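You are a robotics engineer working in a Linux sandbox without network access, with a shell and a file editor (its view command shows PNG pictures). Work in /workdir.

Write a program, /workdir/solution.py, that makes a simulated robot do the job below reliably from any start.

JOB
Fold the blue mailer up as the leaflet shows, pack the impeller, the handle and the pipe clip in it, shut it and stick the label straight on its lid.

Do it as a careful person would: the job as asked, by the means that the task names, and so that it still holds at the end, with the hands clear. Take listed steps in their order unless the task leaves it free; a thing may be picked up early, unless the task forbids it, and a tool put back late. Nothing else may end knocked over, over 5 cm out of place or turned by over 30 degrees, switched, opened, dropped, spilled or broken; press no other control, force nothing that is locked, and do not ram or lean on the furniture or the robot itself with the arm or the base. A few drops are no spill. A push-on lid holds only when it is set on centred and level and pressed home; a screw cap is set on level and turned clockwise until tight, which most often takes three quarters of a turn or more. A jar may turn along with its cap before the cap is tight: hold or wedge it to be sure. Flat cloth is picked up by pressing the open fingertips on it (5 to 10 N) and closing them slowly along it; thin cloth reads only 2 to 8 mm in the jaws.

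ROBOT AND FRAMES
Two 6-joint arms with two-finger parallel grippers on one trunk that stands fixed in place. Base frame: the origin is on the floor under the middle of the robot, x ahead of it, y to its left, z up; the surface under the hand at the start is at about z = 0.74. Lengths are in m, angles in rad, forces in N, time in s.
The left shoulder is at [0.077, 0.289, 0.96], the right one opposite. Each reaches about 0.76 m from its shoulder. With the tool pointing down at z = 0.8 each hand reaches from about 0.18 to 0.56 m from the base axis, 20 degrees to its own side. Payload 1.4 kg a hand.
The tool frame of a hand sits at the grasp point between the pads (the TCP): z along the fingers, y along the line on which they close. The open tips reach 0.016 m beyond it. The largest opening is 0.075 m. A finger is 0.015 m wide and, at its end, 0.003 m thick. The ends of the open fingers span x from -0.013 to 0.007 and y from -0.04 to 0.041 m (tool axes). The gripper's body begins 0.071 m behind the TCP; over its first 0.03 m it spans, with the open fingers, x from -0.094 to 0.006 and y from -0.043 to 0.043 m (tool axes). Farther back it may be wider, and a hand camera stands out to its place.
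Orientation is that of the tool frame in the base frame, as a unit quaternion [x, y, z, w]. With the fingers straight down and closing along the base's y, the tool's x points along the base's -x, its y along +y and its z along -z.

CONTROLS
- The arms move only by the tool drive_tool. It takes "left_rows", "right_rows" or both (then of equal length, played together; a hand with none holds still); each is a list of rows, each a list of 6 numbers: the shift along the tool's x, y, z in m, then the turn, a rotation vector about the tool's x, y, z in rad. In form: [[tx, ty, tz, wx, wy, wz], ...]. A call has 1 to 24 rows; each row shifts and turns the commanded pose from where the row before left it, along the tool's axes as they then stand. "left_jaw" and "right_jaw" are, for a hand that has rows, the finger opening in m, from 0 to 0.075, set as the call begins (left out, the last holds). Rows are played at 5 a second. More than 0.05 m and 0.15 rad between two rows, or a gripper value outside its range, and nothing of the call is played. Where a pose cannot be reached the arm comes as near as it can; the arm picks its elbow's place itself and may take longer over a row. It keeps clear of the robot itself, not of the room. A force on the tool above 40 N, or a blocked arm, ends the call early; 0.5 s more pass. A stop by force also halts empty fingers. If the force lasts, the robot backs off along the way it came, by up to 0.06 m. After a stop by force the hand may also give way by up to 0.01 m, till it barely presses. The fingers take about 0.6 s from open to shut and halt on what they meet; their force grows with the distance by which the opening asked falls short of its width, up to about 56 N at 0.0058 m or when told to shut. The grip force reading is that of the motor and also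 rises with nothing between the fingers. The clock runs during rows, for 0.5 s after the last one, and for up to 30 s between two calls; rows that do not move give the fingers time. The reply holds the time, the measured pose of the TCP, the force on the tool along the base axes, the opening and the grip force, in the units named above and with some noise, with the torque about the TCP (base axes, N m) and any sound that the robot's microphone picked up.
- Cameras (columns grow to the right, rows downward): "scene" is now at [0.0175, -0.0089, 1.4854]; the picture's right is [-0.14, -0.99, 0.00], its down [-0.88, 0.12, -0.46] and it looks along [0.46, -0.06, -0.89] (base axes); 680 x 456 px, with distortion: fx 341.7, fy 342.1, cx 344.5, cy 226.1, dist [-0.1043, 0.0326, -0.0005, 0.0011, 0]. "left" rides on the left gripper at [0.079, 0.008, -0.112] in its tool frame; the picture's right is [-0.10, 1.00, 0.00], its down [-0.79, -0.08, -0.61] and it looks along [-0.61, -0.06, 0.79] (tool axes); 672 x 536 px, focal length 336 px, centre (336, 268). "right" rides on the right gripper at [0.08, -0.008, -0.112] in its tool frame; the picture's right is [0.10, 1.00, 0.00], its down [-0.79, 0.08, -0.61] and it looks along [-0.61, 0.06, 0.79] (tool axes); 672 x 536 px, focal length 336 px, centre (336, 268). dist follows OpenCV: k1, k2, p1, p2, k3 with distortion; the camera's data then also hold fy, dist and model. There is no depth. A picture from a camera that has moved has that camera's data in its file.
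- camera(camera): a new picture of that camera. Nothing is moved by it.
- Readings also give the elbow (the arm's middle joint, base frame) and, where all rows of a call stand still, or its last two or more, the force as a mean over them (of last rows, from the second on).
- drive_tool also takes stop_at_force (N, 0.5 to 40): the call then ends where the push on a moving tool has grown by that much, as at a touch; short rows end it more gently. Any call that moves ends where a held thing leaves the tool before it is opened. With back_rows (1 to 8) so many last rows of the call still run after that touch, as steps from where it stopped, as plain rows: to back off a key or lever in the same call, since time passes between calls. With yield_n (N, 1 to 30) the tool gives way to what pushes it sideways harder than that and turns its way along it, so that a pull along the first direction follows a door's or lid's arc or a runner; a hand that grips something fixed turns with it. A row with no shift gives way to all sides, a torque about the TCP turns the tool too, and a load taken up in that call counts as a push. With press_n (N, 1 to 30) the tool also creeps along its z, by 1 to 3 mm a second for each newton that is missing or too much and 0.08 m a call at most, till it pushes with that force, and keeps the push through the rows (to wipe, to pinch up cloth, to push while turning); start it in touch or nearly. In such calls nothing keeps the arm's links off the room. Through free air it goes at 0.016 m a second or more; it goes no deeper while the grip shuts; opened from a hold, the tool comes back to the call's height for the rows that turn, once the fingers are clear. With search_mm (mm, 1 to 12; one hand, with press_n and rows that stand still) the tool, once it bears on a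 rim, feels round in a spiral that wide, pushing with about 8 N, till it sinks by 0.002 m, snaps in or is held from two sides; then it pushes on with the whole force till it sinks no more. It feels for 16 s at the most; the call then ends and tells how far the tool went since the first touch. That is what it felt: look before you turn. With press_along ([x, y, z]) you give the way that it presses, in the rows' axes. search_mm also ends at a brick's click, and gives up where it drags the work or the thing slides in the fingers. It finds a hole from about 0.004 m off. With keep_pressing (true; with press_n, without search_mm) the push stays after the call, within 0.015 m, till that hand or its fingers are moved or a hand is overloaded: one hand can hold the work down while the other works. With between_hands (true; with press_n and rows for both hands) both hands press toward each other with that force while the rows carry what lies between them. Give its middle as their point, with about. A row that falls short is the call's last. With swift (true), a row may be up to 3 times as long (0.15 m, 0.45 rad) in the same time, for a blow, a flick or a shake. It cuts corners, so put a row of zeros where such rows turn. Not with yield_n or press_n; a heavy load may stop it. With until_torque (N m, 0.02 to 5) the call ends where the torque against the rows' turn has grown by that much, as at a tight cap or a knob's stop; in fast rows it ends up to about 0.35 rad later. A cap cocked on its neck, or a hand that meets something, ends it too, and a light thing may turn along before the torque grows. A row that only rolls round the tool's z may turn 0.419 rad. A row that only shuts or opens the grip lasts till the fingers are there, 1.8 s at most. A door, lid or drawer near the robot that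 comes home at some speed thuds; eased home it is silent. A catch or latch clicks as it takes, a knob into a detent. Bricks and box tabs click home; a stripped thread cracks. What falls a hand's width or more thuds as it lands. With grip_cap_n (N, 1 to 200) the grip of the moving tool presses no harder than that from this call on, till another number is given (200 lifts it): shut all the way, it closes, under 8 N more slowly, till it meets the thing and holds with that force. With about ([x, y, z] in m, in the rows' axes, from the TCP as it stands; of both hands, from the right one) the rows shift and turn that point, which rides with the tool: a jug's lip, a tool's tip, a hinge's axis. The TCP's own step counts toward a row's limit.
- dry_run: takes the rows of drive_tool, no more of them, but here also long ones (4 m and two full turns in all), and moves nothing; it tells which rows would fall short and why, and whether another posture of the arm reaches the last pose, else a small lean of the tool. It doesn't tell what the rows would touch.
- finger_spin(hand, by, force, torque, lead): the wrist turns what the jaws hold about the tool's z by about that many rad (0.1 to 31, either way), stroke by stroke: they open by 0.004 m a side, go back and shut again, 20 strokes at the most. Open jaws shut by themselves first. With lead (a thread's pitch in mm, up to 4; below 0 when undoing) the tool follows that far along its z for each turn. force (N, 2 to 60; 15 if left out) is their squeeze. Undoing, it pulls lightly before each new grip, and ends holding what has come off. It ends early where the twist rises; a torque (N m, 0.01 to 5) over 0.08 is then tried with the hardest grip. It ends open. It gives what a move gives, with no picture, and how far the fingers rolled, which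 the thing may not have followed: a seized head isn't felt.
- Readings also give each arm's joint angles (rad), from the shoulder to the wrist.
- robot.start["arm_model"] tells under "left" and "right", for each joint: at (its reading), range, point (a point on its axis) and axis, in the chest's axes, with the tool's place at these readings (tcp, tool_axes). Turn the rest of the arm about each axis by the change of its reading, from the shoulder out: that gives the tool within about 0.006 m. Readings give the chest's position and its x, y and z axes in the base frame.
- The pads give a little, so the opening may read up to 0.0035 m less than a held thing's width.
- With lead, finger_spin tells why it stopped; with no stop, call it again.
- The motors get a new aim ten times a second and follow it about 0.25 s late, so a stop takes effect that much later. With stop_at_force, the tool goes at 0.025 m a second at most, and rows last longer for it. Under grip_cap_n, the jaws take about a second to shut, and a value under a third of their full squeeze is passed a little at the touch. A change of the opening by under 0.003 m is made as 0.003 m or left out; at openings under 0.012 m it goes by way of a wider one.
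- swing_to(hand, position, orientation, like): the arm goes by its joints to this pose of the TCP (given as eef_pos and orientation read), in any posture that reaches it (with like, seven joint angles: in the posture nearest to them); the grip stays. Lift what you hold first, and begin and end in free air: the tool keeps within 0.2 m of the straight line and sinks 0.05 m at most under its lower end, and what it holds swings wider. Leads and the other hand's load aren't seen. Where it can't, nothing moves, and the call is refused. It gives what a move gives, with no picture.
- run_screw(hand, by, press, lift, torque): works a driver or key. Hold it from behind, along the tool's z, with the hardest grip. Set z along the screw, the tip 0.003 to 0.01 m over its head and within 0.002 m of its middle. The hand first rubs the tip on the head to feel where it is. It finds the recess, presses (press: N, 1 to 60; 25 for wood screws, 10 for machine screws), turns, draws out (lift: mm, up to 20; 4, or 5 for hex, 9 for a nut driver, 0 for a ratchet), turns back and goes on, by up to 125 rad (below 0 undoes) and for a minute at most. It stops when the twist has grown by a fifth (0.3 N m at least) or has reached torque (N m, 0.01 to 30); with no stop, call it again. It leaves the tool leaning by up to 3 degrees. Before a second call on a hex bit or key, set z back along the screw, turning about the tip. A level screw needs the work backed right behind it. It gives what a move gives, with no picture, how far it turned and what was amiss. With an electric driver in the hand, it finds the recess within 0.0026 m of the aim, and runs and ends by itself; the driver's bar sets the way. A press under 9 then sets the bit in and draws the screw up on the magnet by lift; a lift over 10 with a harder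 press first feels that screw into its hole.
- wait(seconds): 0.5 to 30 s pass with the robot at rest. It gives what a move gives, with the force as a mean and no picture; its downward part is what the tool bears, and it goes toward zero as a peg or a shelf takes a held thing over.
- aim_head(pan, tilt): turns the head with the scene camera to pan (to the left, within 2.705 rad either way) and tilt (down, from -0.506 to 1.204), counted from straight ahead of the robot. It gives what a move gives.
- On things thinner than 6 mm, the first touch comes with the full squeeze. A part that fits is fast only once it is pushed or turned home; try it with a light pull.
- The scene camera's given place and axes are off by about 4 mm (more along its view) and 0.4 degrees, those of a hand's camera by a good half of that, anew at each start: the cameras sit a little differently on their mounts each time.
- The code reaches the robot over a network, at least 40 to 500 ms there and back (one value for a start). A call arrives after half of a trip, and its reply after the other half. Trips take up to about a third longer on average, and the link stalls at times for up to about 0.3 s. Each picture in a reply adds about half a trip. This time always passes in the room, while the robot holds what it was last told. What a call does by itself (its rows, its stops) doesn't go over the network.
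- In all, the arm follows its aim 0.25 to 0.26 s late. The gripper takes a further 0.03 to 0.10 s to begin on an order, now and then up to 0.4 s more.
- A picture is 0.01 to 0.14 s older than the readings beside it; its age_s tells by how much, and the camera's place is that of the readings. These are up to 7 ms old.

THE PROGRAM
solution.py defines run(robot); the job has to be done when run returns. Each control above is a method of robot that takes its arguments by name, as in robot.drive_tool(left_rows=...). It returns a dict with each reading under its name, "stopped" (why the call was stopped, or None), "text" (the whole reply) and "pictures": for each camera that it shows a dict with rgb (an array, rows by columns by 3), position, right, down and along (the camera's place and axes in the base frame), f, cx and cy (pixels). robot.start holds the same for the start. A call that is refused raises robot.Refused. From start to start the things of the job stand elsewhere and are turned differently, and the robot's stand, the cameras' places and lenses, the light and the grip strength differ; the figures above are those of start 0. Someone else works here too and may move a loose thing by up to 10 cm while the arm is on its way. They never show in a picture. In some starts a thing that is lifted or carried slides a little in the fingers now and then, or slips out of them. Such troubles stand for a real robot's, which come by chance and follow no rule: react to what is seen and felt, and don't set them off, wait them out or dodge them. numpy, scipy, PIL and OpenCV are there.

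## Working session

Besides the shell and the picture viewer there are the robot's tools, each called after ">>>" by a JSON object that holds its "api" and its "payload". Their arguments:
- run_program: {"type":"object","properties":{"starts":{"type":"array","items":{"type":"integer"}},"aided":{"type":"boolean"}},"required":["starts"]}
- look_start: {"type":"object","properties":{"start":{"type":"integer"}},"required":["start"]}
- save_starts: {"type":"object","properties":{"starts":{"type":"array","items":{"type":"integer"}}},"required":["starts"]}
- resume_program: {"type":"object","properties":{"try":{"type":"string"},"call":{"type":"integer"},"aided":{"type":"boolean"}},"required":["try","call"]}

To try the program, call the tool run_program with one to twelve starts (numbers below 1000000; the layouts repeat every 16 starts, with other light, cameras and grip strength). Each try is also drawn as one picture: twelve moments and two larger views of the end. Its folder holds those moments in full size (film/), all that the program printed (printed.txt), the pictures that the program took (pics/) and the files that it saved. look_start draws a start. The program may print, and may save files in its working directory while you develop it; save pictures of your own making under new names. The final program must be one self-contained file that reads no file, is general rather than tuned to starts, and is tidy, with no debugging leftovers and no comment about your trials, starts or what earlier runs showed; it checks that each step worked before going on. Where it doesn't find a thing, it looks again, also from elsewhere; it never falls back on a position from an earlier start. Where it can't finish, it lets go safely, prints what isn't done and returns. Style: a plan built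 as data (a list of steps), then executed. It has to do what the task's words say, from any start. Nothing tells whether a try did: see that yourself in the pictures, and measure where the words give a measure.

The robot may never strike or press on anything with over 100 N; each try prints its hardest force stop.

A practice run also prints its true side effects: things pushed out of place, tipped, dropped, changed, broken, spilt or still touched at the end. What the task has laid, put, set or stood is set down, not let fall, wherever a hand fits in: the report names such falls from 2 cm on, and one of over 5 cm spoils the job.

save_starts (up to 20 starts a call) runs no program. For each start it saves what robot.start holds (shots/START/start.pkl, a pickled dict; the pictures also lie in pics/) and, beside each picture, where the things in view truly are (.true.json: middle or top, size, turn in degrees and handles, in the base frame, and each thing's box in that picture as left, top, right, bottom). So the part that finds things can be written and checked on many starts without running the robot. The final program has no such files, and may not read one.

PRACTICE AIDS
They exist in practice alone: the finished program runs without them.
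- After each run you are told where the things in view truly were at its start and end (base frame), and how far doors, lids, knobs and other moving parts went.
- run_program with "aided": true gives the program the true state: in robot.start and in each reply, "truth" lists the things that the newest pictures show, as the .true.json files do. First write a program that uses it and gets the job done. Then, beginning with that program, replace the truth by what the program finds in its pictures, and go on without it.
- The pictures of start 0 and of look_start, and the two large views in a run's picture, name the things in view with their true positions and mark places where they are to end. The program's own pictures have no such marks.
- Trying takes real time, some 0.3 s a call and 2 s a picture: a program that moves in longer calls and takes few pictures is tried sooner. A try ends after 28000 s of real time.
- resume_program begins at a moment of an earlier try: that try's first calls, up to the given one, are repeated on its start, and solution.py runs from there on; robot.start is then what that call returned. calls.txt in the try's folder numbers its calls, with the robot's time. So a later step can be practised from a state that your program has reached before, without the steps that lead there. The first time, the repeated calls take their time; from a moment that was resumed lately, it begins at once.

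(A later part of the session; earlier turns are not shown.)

>>> {"api": "run_program", "payload": {"starts": [301,302,303,304,305,306,307,308,309,310,311,312], "aided": false}}

```text
start 301: the program ran to its end; ended at 1646 s after 870 calls; force stops 0; side effects: none; picture: runs/122_start301/film.png
truly, at the start (base frame, m): blue mailer middle [0.436, -0.102, 0.741], turned -61.0 degrees; impeller middle [0.325, 0.299, 0.748], turned 6.0 degrees; blue mailer inside top [0.44, -0.1, 0.743], turned -61.0 degrees; handle middle [0.377, 0.19, 0.748], turned 14.0 degrees; pipe clip middle [0.589, 0.167, 0.748], turned -139.0 degrees; label middle [0.536, -0.405, 0.815], turned -83.0 degrees; blue mailer front wall middle [0.357, -0.145, 0.741], turned to 0.0 degrees (shut 90.0, open 0.0); blue mailer right front ear middle [0.412, -0.241, 0.741], turned to -0.0 degrees (shut 90.0, open 0.0); blue mailer left inner wall middle [0.341, 0.07, 0.741], turned to 0.0 degrees (shut 90.0, open 0.0); blue mailer left front ear middle [0.305, -0.049, 0.741], turned to -0.0 degrees (shut 90.0, open 0.0); blue mailer left wall top middle [0.358, 0.038, 0.741], turned to 0.0 degrees (shut 90.0, open 0.0); blue mailer right outer wall middle [0.496, -0.209, 0.741], turned to -0.0 degrees (shut 90.0, open 0.0); blue mailer right wall top middle [0.514, -0.241, 0.741], turned to 0.0 degrees (shut 90.0, open 0.0); blue mailer left outer wall middle [0.377, 0.005, 0.741], turned to -0.0 degrees (shut 90.0, open 0.0); blue mailer left back ear middle [0.461, 0.038, 0.741], turned to 0.0 degrees (shut 90.0, open 0.0); blue mailer right inner wall middle [0.532, -0.273, 0.741], turned to 0.0 degrees (shut 90.0, open 0.0)
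truly, at the end (base frame, m): label middle [0.389, -0.005, 0.81], turned -64.0 degrees; label feeder middle [0.573, -0.4, 0.777], turned -83.0 degrees; blue mailer left wall top middle [0.343, 0.087, 0.809], turned to 90.6 degrees (shut 90.0, open 0.0); blue mailer left outer wall middle [0.342, 0.09, 0.776], turned to 89.6 degrees (shut 90.0, open 0.0); blue mailer left lid wing middle [0.348, 0.08, 0.783], turned to 90.3 degrees (shut 90.0, open 0.0)
truly, parts that move: blue mailer front wall turns from 90 (shut) to 0 (open) degrees: 0 at the start, 0 to 96.6 on the way, 89.4 at the end; blue mailer right front ear turns from 90 (shut) to 0 (open) degrees: -0 at the start, -0 to 144.7 on the way, 89.5 at the end; blue mailer left inner wall turns from 90 (shut) to 0 (open) degrees: 0 at the start, 0 to 105 on the way, 88.8 at the end; blue mailer left front ear turns from 90 (shut) to 0 (open) degrees: -0 at the start, -0 to 148.8 on the way, 89.5 at the end; blue mailer left wall top turns from 90 (shut) to 0 (open) degrees: 0 at the start, -0.1 to 99.2 on the way, 90.6 at the end; blue mailer right outer wall turns from 90 (shut) to 0 (open) degrees: -0 at the start, -0 to 90.4 on the way, 89.6 at the end; blue mailer right wall top turns from 90 (shut) to 0 (open) degrees: 0 at the start, -0.1 to 99.6 on the way, 90.8 at the end; blue mailer left outer wall turns from 90 (shut) to 0 (open) degrees: -0 at the start, -0 to 90.4 on the way, 89.6 at the end
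The mailer is folded, packed, shut and labelled.

start 302: the program ran to its end; ended at 1850 s after 883 calls; force stops 0; side effects: wp clip was dropped, not set down; pipe clip was let fall 7 cm into its place; picture: runs/122_start302/film.png
truly, at the start (base frame, m): blue mailer middle [0.254, -0.045, 0.741], turned -88.0 degrees; impeller middle [0.457, 0.253, 0.748], turned 74.0 degrees; blue mailer inside top [0.258, -0.045, 0.743], turned -88.0 degrees; handle middle [0.56, 0.296, 0.748], turned -159.0 degrees; pipe clip middle [0.363, 0.233, 0.748], turned -2.0 degrees; label middle [0.432, -0.377, 0.815], turned -82.0 degrees; blue mailer right outer wall middle [0.258, -0.168, 0.741], turned to -0.0 degrees (shut 90.0, open 0.0); blue mailer front wall middle [0.164, -0.048, 0.741], turned to -0.0 degrees (shut 90.0, open 0.0); blue mailer right front ear middle [0.168, -0.158, 0.741], turned to -0.0 degrees (shut 90.0, open 0.0); blue mailer right wall top middle [0.259, -0.205, 0.741], turned to 0.0 degrees (shut 90.0, open 0.0); blue mailer right back ear middle [0.346, -0.153, 0.741], turned to 0.0 degrees (shut 90.0, open 0.0); blue mailer back wall middle [0.345, -0.042, 0.741], turned to -0.0 degrees (shut 90.0, open 0.0); blue mailer right inner wall middle [0.26, -0.242, 0.741], turned to 0.0 degrees (shut 90.0, open 0.0); blue mailer left outer wall middle [0.25, 0.077, 0.741], turned to -0.0 degrees (shut 90.0, open 0.0); blue mailer left front ear middle [0.162, 0.062, 0.741], turned to -0.0 degrees (shut 90.0, open 0.0); blue mailer left back ear middle [0.34, 0.068, 0.741], turned to 0.0 degrees (shut 90.0, open 0.0)
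truly, at the end (base frame, m): label middle [0.378, 0.018, 0.81], turned -60.0 degrees; label feeder middle [0.469, -0.371, 0.777], turned -82.0 degrees; blue mailer left wall top middle [0.324, 0.108, 0.81], turned to 90.0 degrees (shut 90.0, open 0.0); blue mailer left outer wall middle [0.322, 0.111, 0.776], turned to 89.6 degrees (shut 90.0, open 0.0); blue mailer left lid wing middle [0.329, 0.102, 0.783], turned to 90.5 degrees (shut 90.0, open 0.0)
truly, parts that move: blue mailer right outer wall turns from 90 (shut) to 0 (open) degrees: -0 at the start, -0 to 90.4 on the way, 89.6 at the end; blue mailer front wall turns from 90 (shut) to 0 (open) degrees: -0 at the start, -0 to 95.5 on the way, 89.4 at the end; blue mailer right front ear turns from 90 (shut) to 0 (open) degrees: -0 at the start, -0 to 155.7 on the way, 89.6 at the end; blue mailer right wall top turns from 90 (shut) to 0 (open) degrees: 0 at the start, -0.1 to 99.7 on the way, 90.3 at the end; blue mailer right back ear turns from 90 (shut) to 0 (open) degrees: 0 at the start, -57.8 to 149.8 on the way, 90 at the end; blue mailer back wall turns from 90 (shut) to 0 (open) degrees: -0 at the start, -0 to 156 on the way, 90.9 at the end; blue mailer right inner wall turns from 90 (shut) to 0 (open) degrees: 0 at the start, 0 to 106.8 on the way, 89.1 at the end; blue mailer left outer wall turns from 90 (shut) to 0 (open) degrees: -0 at the start, -0 to 90.4 on the way, 89.6 at the end
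Trouble in packing the pipe clip: the move was cut short: stopped in row 1 (left hand): the held thing left the tool; the commanded pose is now the measured one.
The mailer is folded, packed, shut and labelled.

start 303: the program ran to its end; ended at 1739 s after 915 calls; force stops 0; side effects: none; picture: runs/122_start303/film.png
truly, at the start (base frame, m): blue mailer middle [0.582, -0.053, 0.741], turned 98.0 degrees; impeller middle [0.429, 0.315, 0.748], turned 42.0 degrees; blue mailer inside top [0.578, -0.053, 0.743], turned 98.0 degrees; handle middle [0.537, 0.282, 0.748], turned -20.0 degrees; pipe clip middle [0.353, 0.228, 0.748], turned -85.0 degrees; label middle [0.389, -0.295, 0.815], turned -82.0 degrees; blue mailer tuck flap middle [0.32, -0.091, 0.741], turned to -0.0 degrees (shut 90.0, open 0.0); blue mailer lid middle [0.404, -0.079, 0.741], turned to -0.0 degrees (shut 90.0, open 0.0); blue mailer right lid wing middle [0.389, 0.022, 0.741], turned to 0.0 degrees (shut 90.0, open 0.0); blue mailer left lid wing middle [0.419, -0.18, 0.741], turned to 0.0 degrees (shut 90.0, open 0.0); blue mailer back wall middle [0.492, -0.066, 0.741], turned to -0.0 degrees (shut 90.0, open 0.0); blue mailer right back ear middle [0.477, 0.043, 0.741], turned to 0.0 degrees (shut 90.0, open 0.0); label feeder middle [0.426, -0.289, 0.777], turned -82.0 degrees; blue mailer left back ear middle [0.509, -0.175, 0.741], turned to 0.0 degrees (shut 90.0, open 0.0); blue mailer right inner wall middle [0.553, 0.142, 0.741], turned to 0.0 degrees (shut 90.0, open 0.0); blue mailer right wall top middle [0.558, 0.105, 0.741], turned to 0.0 degrees (shut 90.0, open 0.0)
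truly, at the end (base frame, m): blue mailer middle [0.377, 0.042, 0.741], turned -66.0 degrees; label middle [0.383, 0.026, 0.81], turned -67.0 degrees; label feeder middle [0.426, -0.289, 0.777], turned -82.0 degrees; blue mailer left wall top middle [0.342, 0.12, 0.809], turned to 92.7 degrees (shut 90.0, open 0.0); blue mailer left outer wall middle [0.341, 0.123, 0.776], turned to 89.6 degrees (shut 90.0, open 0.0); blue mailer left lid wing middle [0.347, 0.113, 0.783], turned to 91.1 degrees (shut 90.0, open 0.0)
truly, parts that move: blue mailer tuck flap turns from 90 (shut) to 0 (open) degrees: -0 at the start, -0 to 131 on the way, 89.1 at the end; blue mailer lid turns from 90 (shut) to 0 (open) degrees: -0 at the start, -8.1 to 91.5 on the way, 90.6 at the end; blue mailer right lid wing turns from 90 (shut) to 0 (open) degrees: 0 at the start, 0 to 150.2 on the way, 89.2 at the end; blue mailer left lid wing turns from 90 (shut) to 0 (open) degrees: 0 at the start, 0 to 154.2 on the way, 91.1 at the end; blue mailer back wall turns from 90 (shut) to 0 (open) degrees: -0 at the start, -0 to 148.1 on the way, 90.9 at the end; blue mailer right back ear turns from 90 (shut) to 0 (open) degrees: 0 at the start, -27.8 to 149.2 on the way, 90 at the end; blue mailer left back ear turns from 90 (shut) to 0 (open) degrees: 0 at the start, -27.8 to 138.3 on the way, 89.5 at the end; blue mailer right inner wall turns from 90 (shut) to 0 (open) degrees: 0 at the start, 0 to 110 on the way, 89.9 at the end
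The mailer is folded, packed, shut and labelled.

start 304: the program ran to its end; ended at 1661 s after 834 calls; force stops 0; side effects: none; picture: runs/122_start304/film.png
truly, at the start (base frame, m): blue mailer middle [0.395, -0.12, 0.741], turned -68.0 degrees; impeller middle [0.401, 0.254, 0.748], turned -122.0 degrees; blue mailer inside top [0.399, -0.118, 0.743], turned -68.0 degrees; handle middle [0.273, 0.15, 0.748], turned -152.0 degrees; pipe clip middle [0.431, 0.106, 0.748], turned 1.0 degrees; label middle [0.517, -0.489, 0.815], turned -67.0 degrees; blue mailer left inner wall middle [0.321, 0.062, 0.741], turned to 0.0 degrees (shut 90.0, open 0.0); blue mailer left wall top middle [0.335, 0.028, 0.741], turned to 0.0 degrees (shut 90.0, open 0.0); blue mailer left outer wall middle [0.349, -0.006, 0.741], turned to -0.0 degrees (shut 90.0, open 0.0); blue mailer front wall middle [0.312, -0.154, 0.741], turned to 0.0 degrees (shut 90.0, open 0.0); blue mailer right front ear middle [0.354, -0.256, 0.741], turned to -0.0 degrees (shut 90.0, open 0.0); blue mailer right outer wall middle [0.441, -0.233, 0.741], turned to -0.0 degrees (shut 90.0, open 0.0); blue mailer left back ear middle [0.436, 0.016, 0.741], turned to 0.0 degrees (shut 90.0, open 0.0); blue mailer left front ear middle [0.271, -0.052, 0.741], turned to -0.0 degrees (shut 90.0, open 0.0); blue mailer right wall top middle [0.455, -0.268, 0.741], turned to 0.0 degrees (shut 90.0, open 0.0); blue mailer right inner wall middle [0.469, -0.302, 0.741], turned to 0.0 degrees (shut 90.0, open 0.0)
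truly, at the end (base frame, m): label middle [0.391, 0.007, 0.811], turned -62.0 degrees; label feeder middle [0.551, -0.474, 0.777], turned -67.0 degrees; blue mailer left wall top middle [0.344, 0.098, 0.809], turned to 91.3 degrees (shut 90.0, open 0.0); blue mailer left outer wall middle [0.342, 0.101, 0.776], turned to 89.6 degrees (shut 90.0, open 0.0); blue mailer left lid wing middle [0.349, 0.09, 0.784], turned to 91.3 degrees (shut 90.0, open 0.0)
truly, parts that move: blue mailer left inner wall turns from 90 (shut) to 0 (open) degrees: 0 at the start, -0.2 to 110.7 on the way, 88.1 at the end; blue mailer left wall top turns from 90 (shut) to 0 (open) degrees: 0 at the start, -0.3 to 98.6 on the way, 91.3 at the end; blue mailer left outer wall turns from 90 (shut) to 0 (open) degrees: -0 at the start, -0 to 90.4 on the way, 89.6 at the end; blue mailer front wall turns from 90 (shut) to 0 (open) degrees: 0 at the start, 0 to 97.8 on the way, 89.4 at the end; blue mailer right front ear turns from 90 (shut) to 0 (open) degrees: -0 at the start, -0 to 140.9 on the way, 89.5 at the end; blue mailer right outer wall turns from 90 (shut) to 0 (open) degrees: -0 at the start, -0 to 90.4 on the way, 89.6 at the end; blue mailer left back ear turns from 90 (shut) to 0 (open) degrees: 0 at the start, -20.8 to 146.1 on the way, 89.5 at the end; blue mailer left front ear turns from 90 (shut) to 0 (open) degrees: -0 at the start, -0 to 148.2 on the way, 89.5 at the end
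The mailer is folded, packed, shut and labelled.

start 305: the program ran to its end; ended at 1623 s after 837 calls; force stops 0; side effects: none; picture: runs/122_start305/film.png
truly, at the start (base frame, m): blue mailer middle [0.305, -0.021, 0.741], turned -112.0 degrees; impeller middle [0.258, 0.278, 0.748], turned -168.0 degrees; blue mailer inside top [0.309, -0.023, 0.743], turned -112.0 degrees; handle middle [0.361, 0.253, 0.748], turned 154.0 degrees; pipe clip middle [0.545, 0.149, 0.748], turned -111.0 degrees; label middle [0.518, -0.318, 0.815], turned -99.0 degrees; blue mailer right outer wall middle [0.259, -0.135, 0.741], turned to -0.0 degrees (shut 90.0, open 0.0); blue mailer right front ear middle [0.181, -0.089, 0.741], turned to -0.0 degrees (shut 90.0, open 0.0); blue mailer front wall middle [0.222, 0.013, 0.741], turned to 0.0 degrees (shut 90.0, open 0.0); blue mailer right wall top middle [0.245, -0.169, 0.741], turned to 0.0 degrees (shut 90.0, open 0.0); blue mailer left front ear middle [0.265, 0.114, 0.741], turned to -0.0 degrees (shut 90.0, open 0.0); blue mailer left wall top middle [0.366, 0.127, 0.741], turned to 0.0 degrees (shut 90.0, open 0.0); blue mailer right back ear middle [0.346, -0.157, 0.741], turned to 0.0 degrees (shut 90.0, open 0.0); blue mailer left inner wall middle [0.38, 0.161, 0.741], turned to 0.0 degrees (shut 90.0, open 0.0); blue mailer back wall middle [0.389, -0.056, 0.741], turned to -0.0 degrees (shut 90.0, open 0.0); blue mailer left outer wall middle [0.352, 0.092, 0.741], turned to -0.0 degrees (shut 90.0, open 0.0)
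truly, at the end (base frame, m): label middle [0.369, 0.011, 0.809], turned -64.0 degrees; blue mailer left wall top middle [0.321, 0.104, 0.809], turned to 91.7 degrees (shut 90.0, open 0.0); label feeder middle [0.555, -0.324, 0.777], turned -99.0 degrees; blue mailer left outer wall middle [0.319, 0.106, 0.776], turned to 89.6 degrees (shut 90.0, open 0.0); blue mailer left lid wing middle [0.326, 0.097, 0.782], turned to 90.5 degrees (shut 90.0, open 0.0)
truly, parts that move: blue mailer right outer wall turns from 90 (shut) to 0 (open) degrees: -0 at the start, -0 to 90.4 on the way, 89.6 at the end; blue mailer right front ear turns from 90 (shut) to 0 (open) degrees: -0 at the start, -0 to 144.1 on the way, 89.5 at the end; blue mailer front wall turns from 90 (shut) to 0 (open) degrees: 0 at the start, 0 to 97.5 on the way, 89.4 at the end; blue mailer right wall top turns from 90 (shut) to 0 (open) degrees: 0 at the start, -0.1 to 99.7 on the way, 89.2 at the end; blue mailer left front ear turns from 90 (shut) to 0 (open) degrees: -0 at the start, -0 to 142 on the way, 89.5 at the end; blue mailer left wall top turns from 90 (shut) to 0 (open) degrees: 0 at the start, -0.1 to 99.6 on the way, 91.7 at the end; blue mailer right back ear turns from 90 (shut) to 0 (open) degrees: 0 at the start, -31.8 to 152.6 on the way, 90 at the end; blue mailer left inner wall turns from 90 (shut) to 0 (open) degrees: 0 at the start, 0 to 110.5 on the way, 87.7 at the end
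The mailer is folded, packed, shut and labelled.

start 306: the program ran to its end; ended at 1600 s after 824 calls; force stops 0; side effects: none; picture: runs/122_start306/film.png
truly, at the start (base frame, m): blue mailer middle [0.491, -0.005, 0.741], turned -152.0 degrees; impeller middle [0.389, 0.212, 0.748], turned 159.0 degrees; blue mailer inside top [0.493, -0.008, 0.743], turned -152.0 degrees; handle middle [0.272, 0.103, 0.748], turned 155.0 degrees; pipe clip middle [0.468, 0.338, 0.748], turned -101.0 degrees; label middle [0.272, -0.371, 0.815], turned -97.0 degrees; blue mailer right inner wall middle [0.318, -0.097, 0.741], turned to 0.0 degrees (shut 90.0, open 0.0); blue mailer front wall middle [0.449, 0.075, 0.741], turned to 0.0 degrees (shut 90.0, open 0.0); blue mailer right front ear middle [0.352, 0.022, 0.741], turned to -0.0 degrees (shut 90.0, open 0.0); blue mailer right wall top middle [0.35, -0.08, 0.741], turned to 0.0 degrees (shut 90.0, open 0.0); blue mailer right outer wall middle [0.383, -0.062, 0.741], turned to -0.0 degrees (shut 90.0, open 0.0); blue mailer left front ear middle [0.547, 0.126, 0.741], turned to -0.0 degrees (shut 90.0, open 0.0); blue mailer right back ear middle [0.436, -0.135, 0.741], turned to 0.0 degrees (shut 90.0, open 0.0); blue mailer left outer wall middle [0.6, 0.053, 0.741], turned to -0.0 degrees (shut 90.0, open 0.0); blue mailer right lid wing middle [0.486, -0.211, 0.741], turned to 0.0 degrees (shut 90.0, open 0.0); blue mailer left wall top middle [0.633, 0.07, 0.741], turned to 0.0 degrees (shut 90.0, open 0.0)
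truly, at the end (base frame, m): label middle [0.384, 0.0, 0.809], turned -67.0 degrees; label feeder middle [0.309, -0.376, 0.777], turned -97.0 degrees; blue mailer left wall top middle [0.342, 0.093, 0.809], turned to 92.2 degrees (shut 90.0, open 0.0); blue mailer left outer wall middle [0.34, 0.096, 0.776], turned to 89.6 degrees (shut 90.0, open 0.0); blue mailer left lid wing middle [0.347, 0.086, 0.782], turned to 90.3 degrees (shut 90.0, open 0.0)
truly, parts that move: blue mailer right inner wall turns from 90 (shut) to 0 (open) degrees: 0 at the start, 0 to 107.3 on the way, 89 at the end; blue mailer front wall turns from 90 (shut) to 0 (open) degrees: 0 at the start, 0 to 98.1 on the way, 89.4 at the end; blue mailer right front ear turns from 90 (shut) to 0 (open) degrees: -0 at the start, -0 to 148.2 on the way, 89.5 at the end; blue mailer right wall top turns from 90 (shut) to 0 (open) degrees: 0 at the start, -0.1 to 99.7 on the way, 90.4 at the end; blue mailer right outer wall turns from 90 (shut) to 0 (open) degrees: -0 at the start, -0 to 90.4 on the way, 89.6 at the end; blue mailer left front ear turns from 90 (shut) to 0 (open) degrees: -0 at the start, -0 to 143.9 on the way, 89.5 at the end; blue mailer right back ear turns from 90 (shut) to 0 (open) degrees: 0 at the start, -18.9 to 149.3 on the way, 90 at the end; blue mailer left outer wall turns from 90 (shut) to 0 (open) degrees: -0 at the start, -0 to 90.4 on the way, 89.6 at the end
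The mailer is folded, packed, shut and labelled.

start 307: the program ran to its end; ended at 1651 s after 879 calls; force stops 0; side effects: none; picture: runs/122_start307/film.png
truly, at the start (base frame, m): blue mailer middle [0.396, -0.176, 0.741], turned -97.0 degrees; impeller middle [0.326, 0.134, 0.748], turned 138.0 degrees; blue mailer inside top [0.399, -0.176, 0.743], turned -97.0 degrees; handle middle [0.576, 0.087, 0.748], turned 37.0 degrees; pipe clip middle [0.463, 0.238, 0.748], turned 154.0 degrees; label middle [0.588, -0.528, 0.815], turned -54.0 degrees; blue mailer right outer wall middle [0.38, -0.297, 0.741], turned to -0.0 degrees (shut 90.0, open 0.0); blue mailer right wall top middle [0.375, -0.334, 0.741], turned to 0.0 degrees (shut 90.0, open 0.0); blue mailer right front ear middle [0.293, -0.274, 0.741], turned to -0.0 degrees (shut 90.0, open 0.0); blue mailer right inner wall middle [0.371, -0.371, 0.741], turned to 0.0 degrees (shut 90.0, open 0.0); blue mailer right back ear middle [0.47, -0.296, 0.741], turned to 0.0 degrees (shut 90.0, open 0.0); blue mailer left inner wall middle [0.42, 0.019, 0.741], turned to 0.0 degrees (shut 90.0, open 0.0); blue mailer front wall middle [0.306, -0.164, 0.741], turned to 0.0 degrees (shut 90.0, open 0.0); blue mailer left wall top middle [0.416, -0.017, 0.741], turned to 0.0 degrees (shut 90.0, open 0.0); blue mailer left front ear middle [0.321, -0.055, 0.741], turned to -0.0 degrees (shut 90.0, open 0.0); blue mailer back wall middle [0.485, -0.187, 0.741], turned to -0.0 degrees (shut 90.0, open 0.0)
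truly, at the end (base frame, m): label middle [0.397, 0.006, 0.809], turned -61.0 degrees; blue mailer left wall top middle [0.346, 0.098, 0.81], turned to 89.5 degrees (shut 90.0, open 0.0); label feeder middle [0.618, -0.506, 0.777], turned -54.0 degrees; blue mailer left outer wall middle [0.345, 0.101, 0.776], turned to 89.6 degrees (shut 90.0, open 0.0); blue mailer left lid wing middle [0.351, 0.092, 0.783], turned to 89.1 degrees (shut 90.0, open 0.0)
truly, parts that move: blue mailer right outer wall turns from 90 (shut) to 0 (open) degrees: -0 at the start, -0 to 90.4 on the way, 89.6 at the end; blue mailer right wall top turns from 90 (shut) to 0 (open) degrees: 0 at the start, -0.1 to 99.8 on the way, 91.4 at the end; blue mailer right front ear turns from 90 (shut) to 0 (open) degrees: -0 at the start, -0 to 145 on the way, 89.5 at the end; blue mailer right inner wall turns from 90 (shut) to 0 (open) degrees: 0 at the start, 0 to 107.6 on the way, 88 at the end; blue mailer right back ear turns from 90 (shut) to 0 (open) degrees: 0 at the start, -16.4 to 151.2 on the way, 89.8 at the end; blue mailer left inner wall turns from 90 (shut) to 0 (open) degrees: 0 at the start, 0 to 109.5 on the way, 89.9 at the end; blue mailer front wall turns from 90 (shut) to 0 (open) degrees: 0 at the start, 0 to 99 on the way, 89.4 at the end; blue mailer left wall top turns from 90 (shut) to 0 (open) degrees: 0 at the start, -0.1 to 98.7 on the way, 89.5 at the end
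The mailer is folded, packed, shut and labelled.

start 308: the program ran to its end; ended at 1818 s after 822 calls; force stops 0; side effects: none; picture: runs/122_start308/film.png
truly, at the start (base frame, m): blue mailer middle [0.387, -0.105, 0.741], turned -117.0 degrees; impeller middle [0.372, 0.144, 0.748], turned -23.0 degrees; blue mailer inside top [0.39, -0.107, 0.743], turned -117.0 degrees; handle middle [0.475, 0.181, 0.748], turned 29.0 degrees; pipe clip middle [0.334, 0.232, 0.748], turned 53.0 degrees; label middle [0.343, -0.389, 0.815], turned -93.0 degrees; blue mailer right outer wall middle [0.331, -0.214, 0.741], turned to -0.0 degrees (shut 90.0, open 0.0); blue mailer right wall top middle [0.314, -0.248, 0.741], turned to 0.0 degrees (shut 90.0, open 0.0); blue mailer right back ear middle [0.416, -0.244, 0.741], turned to 0.0 degrees (shut 90.0, open 0.0); blue mailer right front ear middle [0.257, -0.163, 0.741], turned to -0.0 degrees (shut 90.0, open 0.0); blue mailer right inner wall middle [0.298, -0.281, 0.741], turned to 0.0 degrees (shut 90.0, open 0.0); blue mailer back wall middle [0.468, -0.146, 0.741], turned to -0.0 degrees (shut 90.0, open 0.0); blue mailer front wall middle [0.306, -0.064, 0.741], turned to 0.0 degrees (shut 90.0, open 0.0); label feeder middle [0.381, -0.391, 0.777], turned -93.0 degrees; blue mailer right lid wing middle [0.5, -0.278, 0.741], turned to 0.0 degrees (shut 90.0, open 0.0); blue mailer lid middle [0.547, -0.186, 0.741], turned to -0.0 degrees (shut 90.0, open 0.0)
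truly, at the end (base frame, m): label middle [0.38, 0.005, 0.809], turned -64.0 degrees; label feeder middle [0.381, -0.391, 0.777], turned -93.0 degrees; blue mailer left wall top middle [0.336, 0.097, 0.809], turned to 92.5 degrees (shut 90.0, open 0.0); blue mailer left outer wall middle [0.335, 0.1, 0.776], turned to 89.6 degrees (shut 90.0, open 0.0); blue mailer left lid wing middle [0.341, 0.09, 0.782], turned to 91.7 degrees (shut 90.0, open 0.0)
truly, parts that move: blue mailer right outer wall turns from 90 (shut) to 0 (open) degrees: -0 at the start, -0 to 90.4 on the way, 89.6 at the end; blue mailer right wall top turns from 90 (shut) to 0 (open) degrees: 0 at the start, -0.1 to 99.7 on the way, 90.2 at the end; blue mailer right back ear turns from 90 (shut) to 0 (open) degrees: 0 at the start, -17.6 to 155.3 on the way, 90 at the end; blue mailer right front ear turns from 90 (shut) to 0 (open) degrees: -0 at the start, -0 to 150.9 on the way, 89.5 at the end; blue mailer right inner wall turns from 90 (shut) to 0 (open) degrees: 0 at the start, 0 to 107.5 on the way, 89.2 at the end; blue mailer back wall turns from 90 (shut) to 0 (open) degrees: -0 at the start, -0 to 144.1 on the way, 90.9 at the end; blue mailer front wall turns from 90 (shut) to 0 (open) degrees: 0 at the start, 0 to 97.6 on the way, 89.4 at the end; blue mailer right lid wing turns from 90 (shut) to 0 (open) degrees: 0 at the start, 0 to 154.7 on the way, 91.6 at the end
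The mailer is folded, packed, shut and labelled.

start 309: the program ran to its end; ended at 1537 s after 785 calls; force stops 0; side effects: none; picture: runs/122_start309/film.png
truly, at the start (base frame, m): blue mailer middle [0.327, -0.083, 0.741], turned -104.0 degrees; impeller middle [0.507, 0.085, 0.748], turned 26.0 degrees; blue mailer inside top [0.331, -0.084, 0.743], turned -104.0 degrees; handle middle [0.43, 0.287, 0.748], turned 113.0 degrees; pipe clip middle [0.514, 0.286, 0.748], turned 140.0 degrees; label middle [0.462, -0.372, 0.815], turned -58.0 degrees; blue mailer right back ear middle [0.386, -0.212, 0.741], turned to 0.0 degrees (shut 90.0, open 0.0); blue mailer right outer wall middle [0.297, -0.202, 0.741], turned to -0.0 degrees (shut 90.0, open 0.0); blue mailer back wall middle [0.415, -0.105, 0.741], turned to -0.0 degrees (shut 90.0, open 0.0); blue mailer left inner wall middle [0.375, 0.107, 0.741], turned to 0.0 degrees (shut 90.0, open 0.0); blue mailer right wall top middle [0.288, -0.238, 0.741], turned to 0.0 degrees (shut 90.0, open 0.0); blue mailer left wall top middle [0.366, 0.072, 0.741], turned to 0.0 degrees (shut 90.0, open 0.0); blue mailer right inner wall middle [0.279, -0.274, 0.741], turned to 0.0 degrees (shut 90.0, open 0.0); blue mailer right lid wing middle [0.476, -0.226, 0.741], turned to 0.0 degrees (shut 90.0, open 0.0); blue mailer right front ear middle [0.213, -0.168, 0.741], turned to -0.0 degrees (shut 90.0, open 0.0); blue mailer lid middle [0.501, -0.127, 0.741], turned to -0.0 degrees (shut 90.0, open 0.0)
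truly, at the end (base frame, m): label middle [0.397, 0.004, 0.809], turned -63.0 degrees; label feeder middle [0.494, -0.352, 0.777], turned -58.0 degrees; blue mailer left wall top middle [0.346, 0.1, 0.81], turned to 89.7 degrees (shut 90.0, open 0.0); blue mailer left outer wall middle [0.344, 0.103, 0.776], turned to 89.6 degrees (shut 90.0, open 0.0); blue mailer left lid wing middle [0.351, 0.093, 0.783], turned to 90.8 degrees (shut 90.0, open 0.0)
truly, parts that move: blue mailer right back ear turns from 90 (shut) to 0 (open) degrees: 0 at the start, -16.3 to 153.3 on the way, 89.5 at the end; blue mailer right outer wall turns from 90 (shut) to 0 (open) degrees: -0 at the start, -0 to 90.4 on the way, 89.6 at the end; blue mailer back wall turns from 90 (shut) to 0 (open) degrees: -0 at the start, -0 to 143.5 on the way, 91 at the end; blue mailer left inner wall turns from 90 (shut) to 0 (open) degrees: 0 at the start, 0 to 110.3 on the way, 89.7 at the end; blue mailer right wall top turns from 90 (shut) to 0 (open) degrees: 0 at the start, -0.1 to 99.6 on the way, 91.4 at the end; blue mailer left wall top turns from 90 (shut) to 0 (open) degrees: 0 at the start, 0 to 98.3 on the way, 89.7 at the end; blue mailer right inner wall turns from 90 (shut) to 0 (open) degrees: 0 at the start, 0 to 107.8 on the way, 88 at the end; blue mailer right lid wing turns from 90 (shut) to 0 (open) degrees: 0 at the start, 0 to 155.3 on the way, 90.7 at the end
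The mailer is folded, packed, shut and labelled.

start 310: the program ran to its end; ended at 1760 s after 863 calls; force stops 0; side effects: none; picture: runs/122_start310/film.png
truly, at the start (base frame, m): blue mailer middle [0.298, -0.04, 0.741], turned -103.0 degrees; impeller middle [0.482, 0.077, 0.748], turned -128.0 degrees; blue mailer inside top [0.302, -0.041, 0.743], turned -103.0 degrees; handle middle [0.444, 0.295, 0.748], turned 140.0 degrees; pipe clip middle [0.552, 0.167, 0.748], turned 65.0 degrees; label middle [0.382, -0.415, 0.815], turned -125.0 degrees; blue mailer right outer wall middle [0.27, -0.16, 0.741], turned to -0.0 degrees (shut 90.0, open 0.0); blue mailer right front ear middle [0.186, -0.128, 0.741], turned to -0.0 degrees (shut 90.0, open 0.0); blue mailer front wall middle [0.21, -0.02, 0.741], turned to 0.0 degrees (shut 90.0, open 0.0); blue mailer right wall top middle [0.262, -0.196, 0.741], turned to 0.0 degrees (shut 90.0, open 0.0); blue mailer right back ear middle [0.36, -0.167, 0.741], turned to 0.0 degrees (shut 90.0, open 0.0); blue mailer right inner wall middle [0.254, -0.232, 0.741], turned to 0.0 degrees (shut 90.0, open 0.0); blue mailer back wall middle [0.386, -0.061, 0.741], turned to -0.0 degrees (shut 90.0, open 0.0); blue mailer left front ear middle [0.236, 0.087, 0.741], turned to -0.0 degrees (shut 90.0, open 0.0); blue mailer left outer wall middle [0.325, 0.079, 0.741], turned to -0.0 degrees (shut 90.0, open 0.0); blue mailer right lid wing middle [0.45, -0.18, 0.741], turned to 0.0 degrees (shut 90.0, open 0.0)
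truly, at the end (base frame, m): label middle [0.386, 0.002, 0.81], turned -64.0 degrees; label feeder middle [0.413, -0.437, 0.777], turned -125.0 degrees; blue mailer left wall top middle [0.34, 0.098, 0.809], turned to 92.3 degrees (shut 90.0, open 0.0); blue mailer left outer wall middle [0.339, 0.101, 0.776], turned to 89.6 degrees (shut 90.0, open 0.0); blue mailer left lid wing middle [0.346, 0.09, 0.783], turned to 93.2 degrees (shut 90.0, open 0.0)
truly, parts that move: blue mailer right outer wall turns from 90 (shut) to 0 (open) degrees: -0 at the start, -0 to 90.4 on the way, 89.6 at the end; blue mailer right front ear turns from 90 (shut) to 0 (open) degrees: -0 at the start, -0 to 143.8 on the way, 89.5 at the end; blue mailer front wall turns from 90 (shut) to 0 (open) degrees: 0 at the start, 0 to 97.2 on the way, 89.4 at the end; blue mailer right wall top turns from 90 (shut) to 0 (open) degrees: 0 at the start, -0.1 to 99.7 on the way, 90.5 at the end; blue mailer right back ear turns from 90 (shut) to 0 (open) degrees: 0 at the start, -20.9 to 147 on the way, 90 at the end; blue mailer right inner wall turns from 90 (shut) to 0 (open) degrees: 0 at the start, 0 to 107 on the way, 88.9 at the end; blue mailer back wall turns from 90 (shut) to 0 (open) degrees: -0 at the start, -0 to 145.4 on the way, 90.9 at the end; blue mailer left front ear turns from 90 (shut) to 0 (open) degrees: -0 at the start, -0 to 145.1 on the way, 89.5 at the end
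The mailer is folded, packed, shut and labelled.

start 311: the program ran to its end; ended at 1756 s after 832 calls; force stops 0; side effects: none; picture: runs/122_start311/film.png
truly, at the start (base frame, m): blue mailer middle [0.322, -0.021, 0.741], turned -147.0 degrees; impeller middle [0.215, 0.322, 0.748], turned -173.0 degrees; blue mailer inside top [0.324, -0.025, 0.743], turned -147.0 degrees; handle middle [0.4, 0.29, 0.748], turned 112.0 degrees; pipe clip middle [0.52, 0.246, 0.748], turned 114.0 degrees; label middle [0.475, -0.358, 0.815], turned -67.0 degrees; blue mailer left front ear middle [0.366, 0.113, 0.741], turned to -0.0 degrees (shut 90.0, open 0.0); blue mailer front wall middle [0.273, 0.054, 0.741], turned to 0.0 degrees (shut 90.0, open 0.0); blue mailer left outer wall middle [0.425, 0.045, 0.741], turned to -0.0 degrees (shut 90.0, open 0.0); blue mailer left wall top middle [0.456, 0.065, 0.741], turned to 0.0 degrees (shut 90.0, open 0.0); blue mailer right outer wall middle [0.219, -0.088, 0.741], turned to -0.0 degrees (shut 90.0, open 0.0); blue mailer left inner wall middle [0.487, 0.085, 0.741], turned to 0.0 degrees (shut 90.0, open 0.0); blue mailer right back ear middle [0.277, -0.156, 0.741], turned to 0.0 degrees (shut 90.0, open 0.0); blue mailer right wall top middle [0.187, -0.108, 0.741], turned to -0.0 degrees (shut 90.0, open 0.0); blue mailer right front ear middle [0.181, -0.006, 0.741], turned to -0.0 degrees (shut 90.0, open 0.0); blue mailer back wall middle [0.371, -0.098, 0.741], turned to -0.0 degrees (shut 90.0, open 0.0)
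truly, at the end (base frame, m): blue mailer middle [0.375, 0.019, 0.741], turned -64.0 degrees; label middle [0.383, 0.002, 0.81], turned -65.0 degrees; label feeder middle [0.51, -0.343, 0.777], turned -67.0 degrees; blue mailer left wall top middle [0.338, 0.096, 0.809], turned to 92.7 degrees (shut 90.0, open 0.0); blue mailer left outer wall middle [0.336, 0.099, 0.776], turned to 89.6 degrees (shut 90.0, open 0.0); blue mailer left lid wing middle [0.343, 0.088, 0.783], turned to 93.9 degrees (shut 90.0, open 0.0)
truly, parts that move: blue mailer left front ear turns from 90 (shut) to 0 (open) degrees: -0 at the start, -0 to 141.9 on the way, 89.5 at the end; blue mailer front wall turns from 90 (shut) to 0 (open) degrees: 0 at the start, 0 to 96.8 on the way, 89.4 at the end; blue mailer left outer wall turns from 90 (shut) to 0 (open) degrees: -0 at the start, -0 to 90.4 on the way, 89.6 at the end; blue mailer left wall top turns from 90 (shut) to 0 (open) degrees: 0 at the start, -0.1 to 99.5 on the way, 92.7 at the end; blue mailer right outer wall turns from 90 (shut) to 0 (open) degrees: -0 at the start, -0 to 90.4 on the way, 89.6 at the end; blue mailer left inner wall turns from 90 (shut) to 0 (open) degrees: 0 at the start, 0 to 110 on the way, 86.7 at the end; blue mailer right back ear turns from 90 (shut) to 0 (open) degrees: 0 at the start, -27.8 to 156.4 on the way, 90 at the end; blue mailer right wall top turns from 90 (shut) to 0 (open) degrees: -0 at the start, -0.1 to 99.5 on the way, 90.4 at the end
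The mailer is folded, packed, shut and labelled.

start 312: the program ran to its end; ended at 1875 s after 880 calls; force stops 0; side effects: none; picture: runs/122_start312/film.png
truly, at the start (base frame, m): blue mailer middle [0.389, -0.215, 0.741], turned -65.0 degrees; impeller middle [0.295, 0.108, 0.748], turned 57.0 degrees; blue mailer inside top [0.392, -0.213, 0.743], turned -65.0 degrees; handle middle [0.472, 0.091, 0.748], turned -36.0 degrees; pipe clip middle [0.343, 0.243, 0.748], turned -4.0 degrees; label middle [0.329, -0.518, 0.815], turned -65.0 degrees; blue mailer left inner wall middle [0.306, -0.036, 0.741], turned to 0.0 degrees (shut 90.0, open 0.0); blue mailer front wall middle [0.307, -0.252, 0.741], turned to 0.0 degrees (shut 90.0, open 0.0); blue mailer left wall top middle [0.322, -0.069, 0.741], turned to 0.0 degrees (shut 90.0, open 0.0); blue mailer left front ear middle [0.262, -0.152, 0.741], turned to -0.0 degrees (shut 90.0, open 0.0); blue mailer left outer wall middle [0.337, -0.103, 0.741], turned to -0.0 degrees (shut 90.0, open 0.0); blue mailer right front ear middle [0.353, -0.352, 0.741], turned to -0.0 degrees (shut 90.0, open 0.0); blue mailer back wall middle [0.471, -0.177, 0.741], turned to -0.0 degrees (shut 90.0, open 0.0); blue mailer right outer wall middle [0.44, -0.326, 0.741], turned to -0.0 degrees (shut 90.0, open 0.0); blue mailer left back ear middle [0.424, -0.077, 0.741], turned to 0.0 degrees (shut 90.0, open 0.0); blue mailer right wall top middle [0.455, -0.36, 0.741], turned to 0.0 degrees (shut 90.0, open 0.0)
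truly, at the end (base frame, m): blue mailer middle [0.378, 0.03, 0.741], turned -63.0 degrees; label middle [0.387, 0.011, 0.81], turned -63.0 degrees; label feeder middle [0.363, -0.502, 0.777], turned -65.0 degrees; blue mailer left wall top middle [0.339, 0.105, 0.809], turned to 92.7 degrees (shut 90.0, open 0.0); blue mailer left outer wall middle [0.338, 0.108, 0.776], turned to 89.6 degrees (shut 90.0, open 0.0); blue mailer left lid wing middle [0.345, 0.097, 0.783], turned to 94.5 degrees (shut 90.0, open 0.0)
truly, parts that move: blue mailer left inner wall turns from 90 (shut) to 0 (open) degrees: 0 at the start, -0.2 to 110.8 on the way, 86.7 at the end; blue mailer front wall turns from 90 (shut) to 0 (open) degrees: 0 at the start, 0 to 97.2 on the way, 89.4 at the end; blue mailer left wall top turns from 90 (shut) to 0 (open) degrees: 0 at the start, -0.1 to 98.3 on the way, 92.7 at the end; blue mailer left front ear turns from 90 (shut) to 0 (open) degrees: -0 at the start, -0 to 144.5 on the way, 89.5 at the end; blue mailer left outer wall turns from 90 (shut) to 0 (open) degrees: -0 at the start, -0.1 to 90.4 on the way, 89.6 at the end; blue mailer right front ear turns from 90 (shut) to 0 (open) degrees: -0 at the start, -0 to 143.2 on the way, 89.5 at the end; blue mailer back wall turns from 90 (shut) to 0 (open) degrees: -0 at the start, -0 to 144.1 on the way, 90.9 at the end; blue mailer right outer wall turns from 90 (shut) to 0 (open) degrees: -0 at the start, -0 to 90.4 on the way, 89.6 at the end
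The mailer is folded, packed, shut and labelled.
```

```bash
cd /workdir; cmp solution.py dev/clean_122.py && echo same; for d in runs/122_*; do echo "$d: $(grep -c Trouble $d/printed.txt) $(tail -1 $d/printed.txt)"; done; cat /tmp/endm.py; cat /tmp/straight.py; python3 /tmp/endm.py 122; python3 /tmp/straight.py 122
```

```text
same
runs/122_start301: 0 The mailer is folded, packed, shut and labelled.
runs/122_start302: 1 The mailer is folded, packed, shut and labelled.
runs/122_start303: 0 The mailer is folded, packed, shut and labelled.
runs/122_start304: 0 The mailer is folded, packed, shut and labelled.
runs/122_start305: 0 The mailer is folded, packed, shut and labelled.
runs/122_start306: 0 The mailer is folded, packed, shut and labelled.
runs/122_start307: 0 The mailer is folded, packed, shut and labelled.
runs/122_start308: 0 The mailer is folded, packed, shut and labelled.
runs/122_start309: 0 The mailer is folded, packed, shut and labelled.
runs/122_start310: 0 The mailer is folded, packed, shut and labelled.
runs/122_start311: 0 The mailer is folded, packed, shut and labelled.
runs/122_start312: 0 The mailer is folded, packed, shut and labelled.
import sys,glob,re,json
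from PIL import Image,ImageDraw
run=int(sys.argv[1]); ds=sorted(glob.glob(f'/workdir/runs/{run:03d}_start*'))
W,H=336,268
im=Image.new('RGB',(W*4,H*((len(ds)+3)//4))); im2=im.copy()
for i,d in enumerate(ds):
    fs=sorted(glob.glob(d+'/pics/*_left.png'),key=lambda f:int(re.findall(r'\d+',f)[-1]))
    a=Image.open(fs[-1]).resize((W,H),Image.LANCZOS); ImageDraw.Draw(a).text((4,4),d.split('start')[1],fill='red'); im.paste(a,(W*(i%4),H*(i//4)))
    fl=sorted(glob.glob(d+'/film/*.png')); 
    # the last film frame in which the box is open with the parts
    import numpy as np,cv2
    best=None
    for f in sorted(glob.glob(d+'/pics/*_left.png'),key=lambda f:int(re.findall(r'\d+',f)[-1])):
        rgb=np.array(Image.open(f).convert('RGB')); h,s,v=cv2.split(cv2.cvtColor(rgb,cv2.COLOR_RGB2HSV))
        y=((h>20)&(h<33)&(s>150)&(v>60))[:330].sum(); o=((h>3)&(h<16)&(s>150)&(v>50))[:330].sum(); b=((h>100)&(h<120)&(s>120))[:330].sum()
        if y>600 and o>600 and b>30000: best=f
    if best:
        a=Image.open(best).resize((W,H),Image.LANCZOS); ImageDraw.Draw(a).text((4,4),d.split('start')[1]+' '+best.split('/')[-1],fill='red'); im2.paste(a,(W*(i%4),H*(i//4)))
im.save('/tmp/m.png'); im2.save('/tmp/m2.png')
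import sys,glob,re,json,cv2,numpy as np
from PIL import Image
run=int(sys.argv[1]); tiles=[]
for d in sorted(glob.glob(f'/workdir/runs/{run:03d}_start*')):
    f=sorted(glob.glob(d+'/pics/*_left.png'),key=lambda f:int(re.findall(r'\d+',f)[-1]))[-1]
    j=json.load(open(f[:-4]+'.json')); rgb=np.array(Image.open(f).convert('RGB'))
    P=np.array(j['position']); R=np.c_[j['right'],j['down'],j['along']]
    def chart(c,yaw,n=440,s=0.0005):
        u,v=np.meshgrid((n/2-np.arange(n))*s,(n/2-np.arange(n))*s,indexing='ij')
        p=np.dstack([c[0]+u*np.cos(yaw)-v*np.sin(yaw),c[1]+u*np.sin(yaw)+v*np.cos(yaw),u*0+0.8095])
        l=(p-P)@R; px=(l[...,:2]/l[...,2:]*j['f']+[j['cx'],j['cy']]).astype(np.float32)
        return cv2.remap(rgb,px,None,cv2.INTER_LINEAR)
    c=np.array([0.385,0.03]); im=chart(c,0,900).astype(float); blue=((im[...,2]-im[...,0])/(im[...,2]+im[...,0]+20)>0.25).astype(np.uint8)
    k=max(cv2.findContours(blue,cv2.RETR_EXTERNAL,cv2.CHAIN_APPROX_NONE)[0],key=cv2.contourArea); (x,y),wh,a=cv2.minAreaRect(k)
    c=c+np.array([450-y,450-x])*0.0005; yaw=np.radians((-a)%90)
    im=chart(c,yaw); f=im.astype(float); tint=(f[...,2]-f[...,0])/(f[...,2]+f[...,0]+20)
    w=(tint<0.12).astype(np.uint8); w=cv2.morphologyEx(w,cv2.MORPH_OPEN,np.ones((7,7),np.uint8)); n,lab=cv2.connectedComponents(w); m=(lab==lab[220,250]).astype(np.uint8)
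    ys,xs=np.nonzero(m); cols=np.arange(xs.min()+25,xs.max()-25); top=np.array([np.nonzero(m[:,q])[0][0] for q in cols]); a1=np.polyfit(cols,top,1)
    cols2=np.arange(90,350); b=tint>0.25; top2=np.array([np.nonzero(b[:,q])[0][0] if b[:,q].any() else np.nan for q in cols2]); ok=np.isfinite(top2); a2=np.polyfit(cols2[ok],top2[ok],1)
    print(d[-3:],'label against back edge %.1f deg, gap to back edge %.0f mm'%(np.degrees(np.arctan(a1[0])-np.arctan(a2[0])),(np.polyval(a1,250)-np.polyval(a2,250))/2))
    tiles.append(cv2.resize(im,(330,330)))
while len(tiles)%4: tiles.append(tiles[0]*0)
Image.fromarray(np.vstack([np.hstack(tiles[i:i+4]) for i in range(0,len(tiles),4)])).save('/tmp/m.png')
301 label against back edge -0.1 deg, gap to back edge 9 mm
302 label against back edge 6.9 deg, gap to back edge 8 mm
303 label against back edge 0.4 deg, gap to back edge 12 mm
304 label against back edge -0.7 deg, gap to back edge 10 mm
305 label against back edge 1.6 deg, gap to back edge 8 mm
306 label against back edge 0.3 deg, gap to back edge 9 mm
307 label against back edge 0.6 deg, gap to back edge 12 mm
308 label against back edge -0.2 deg, gap to back edge 11 mm
309 label against back edge 1.1 deg, gap to back edge 10 mm
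310 label against back edge -0.1 deg, gap to back edge 11 mm
311 label against back edge -0.1 deg, gap to back edge 10 mm
312 label against back edge 0.7 deg, gap to back edge 10 mm
```

```bash
cd /workdir/runs/122_start302; ls; ls pics | wc -l; grep -n -i -E "left the tool|thud|stopped" calls.txt | cut -c1-300 | head; head -3 calls.txt | cut -c1-300
```

```text
calls.txt
film
film.png
pics
printed.txt
solution.py
288
1 2.3 s drive_tool
2 5.8 s drive_tool
3 7.2 s aim_head
```

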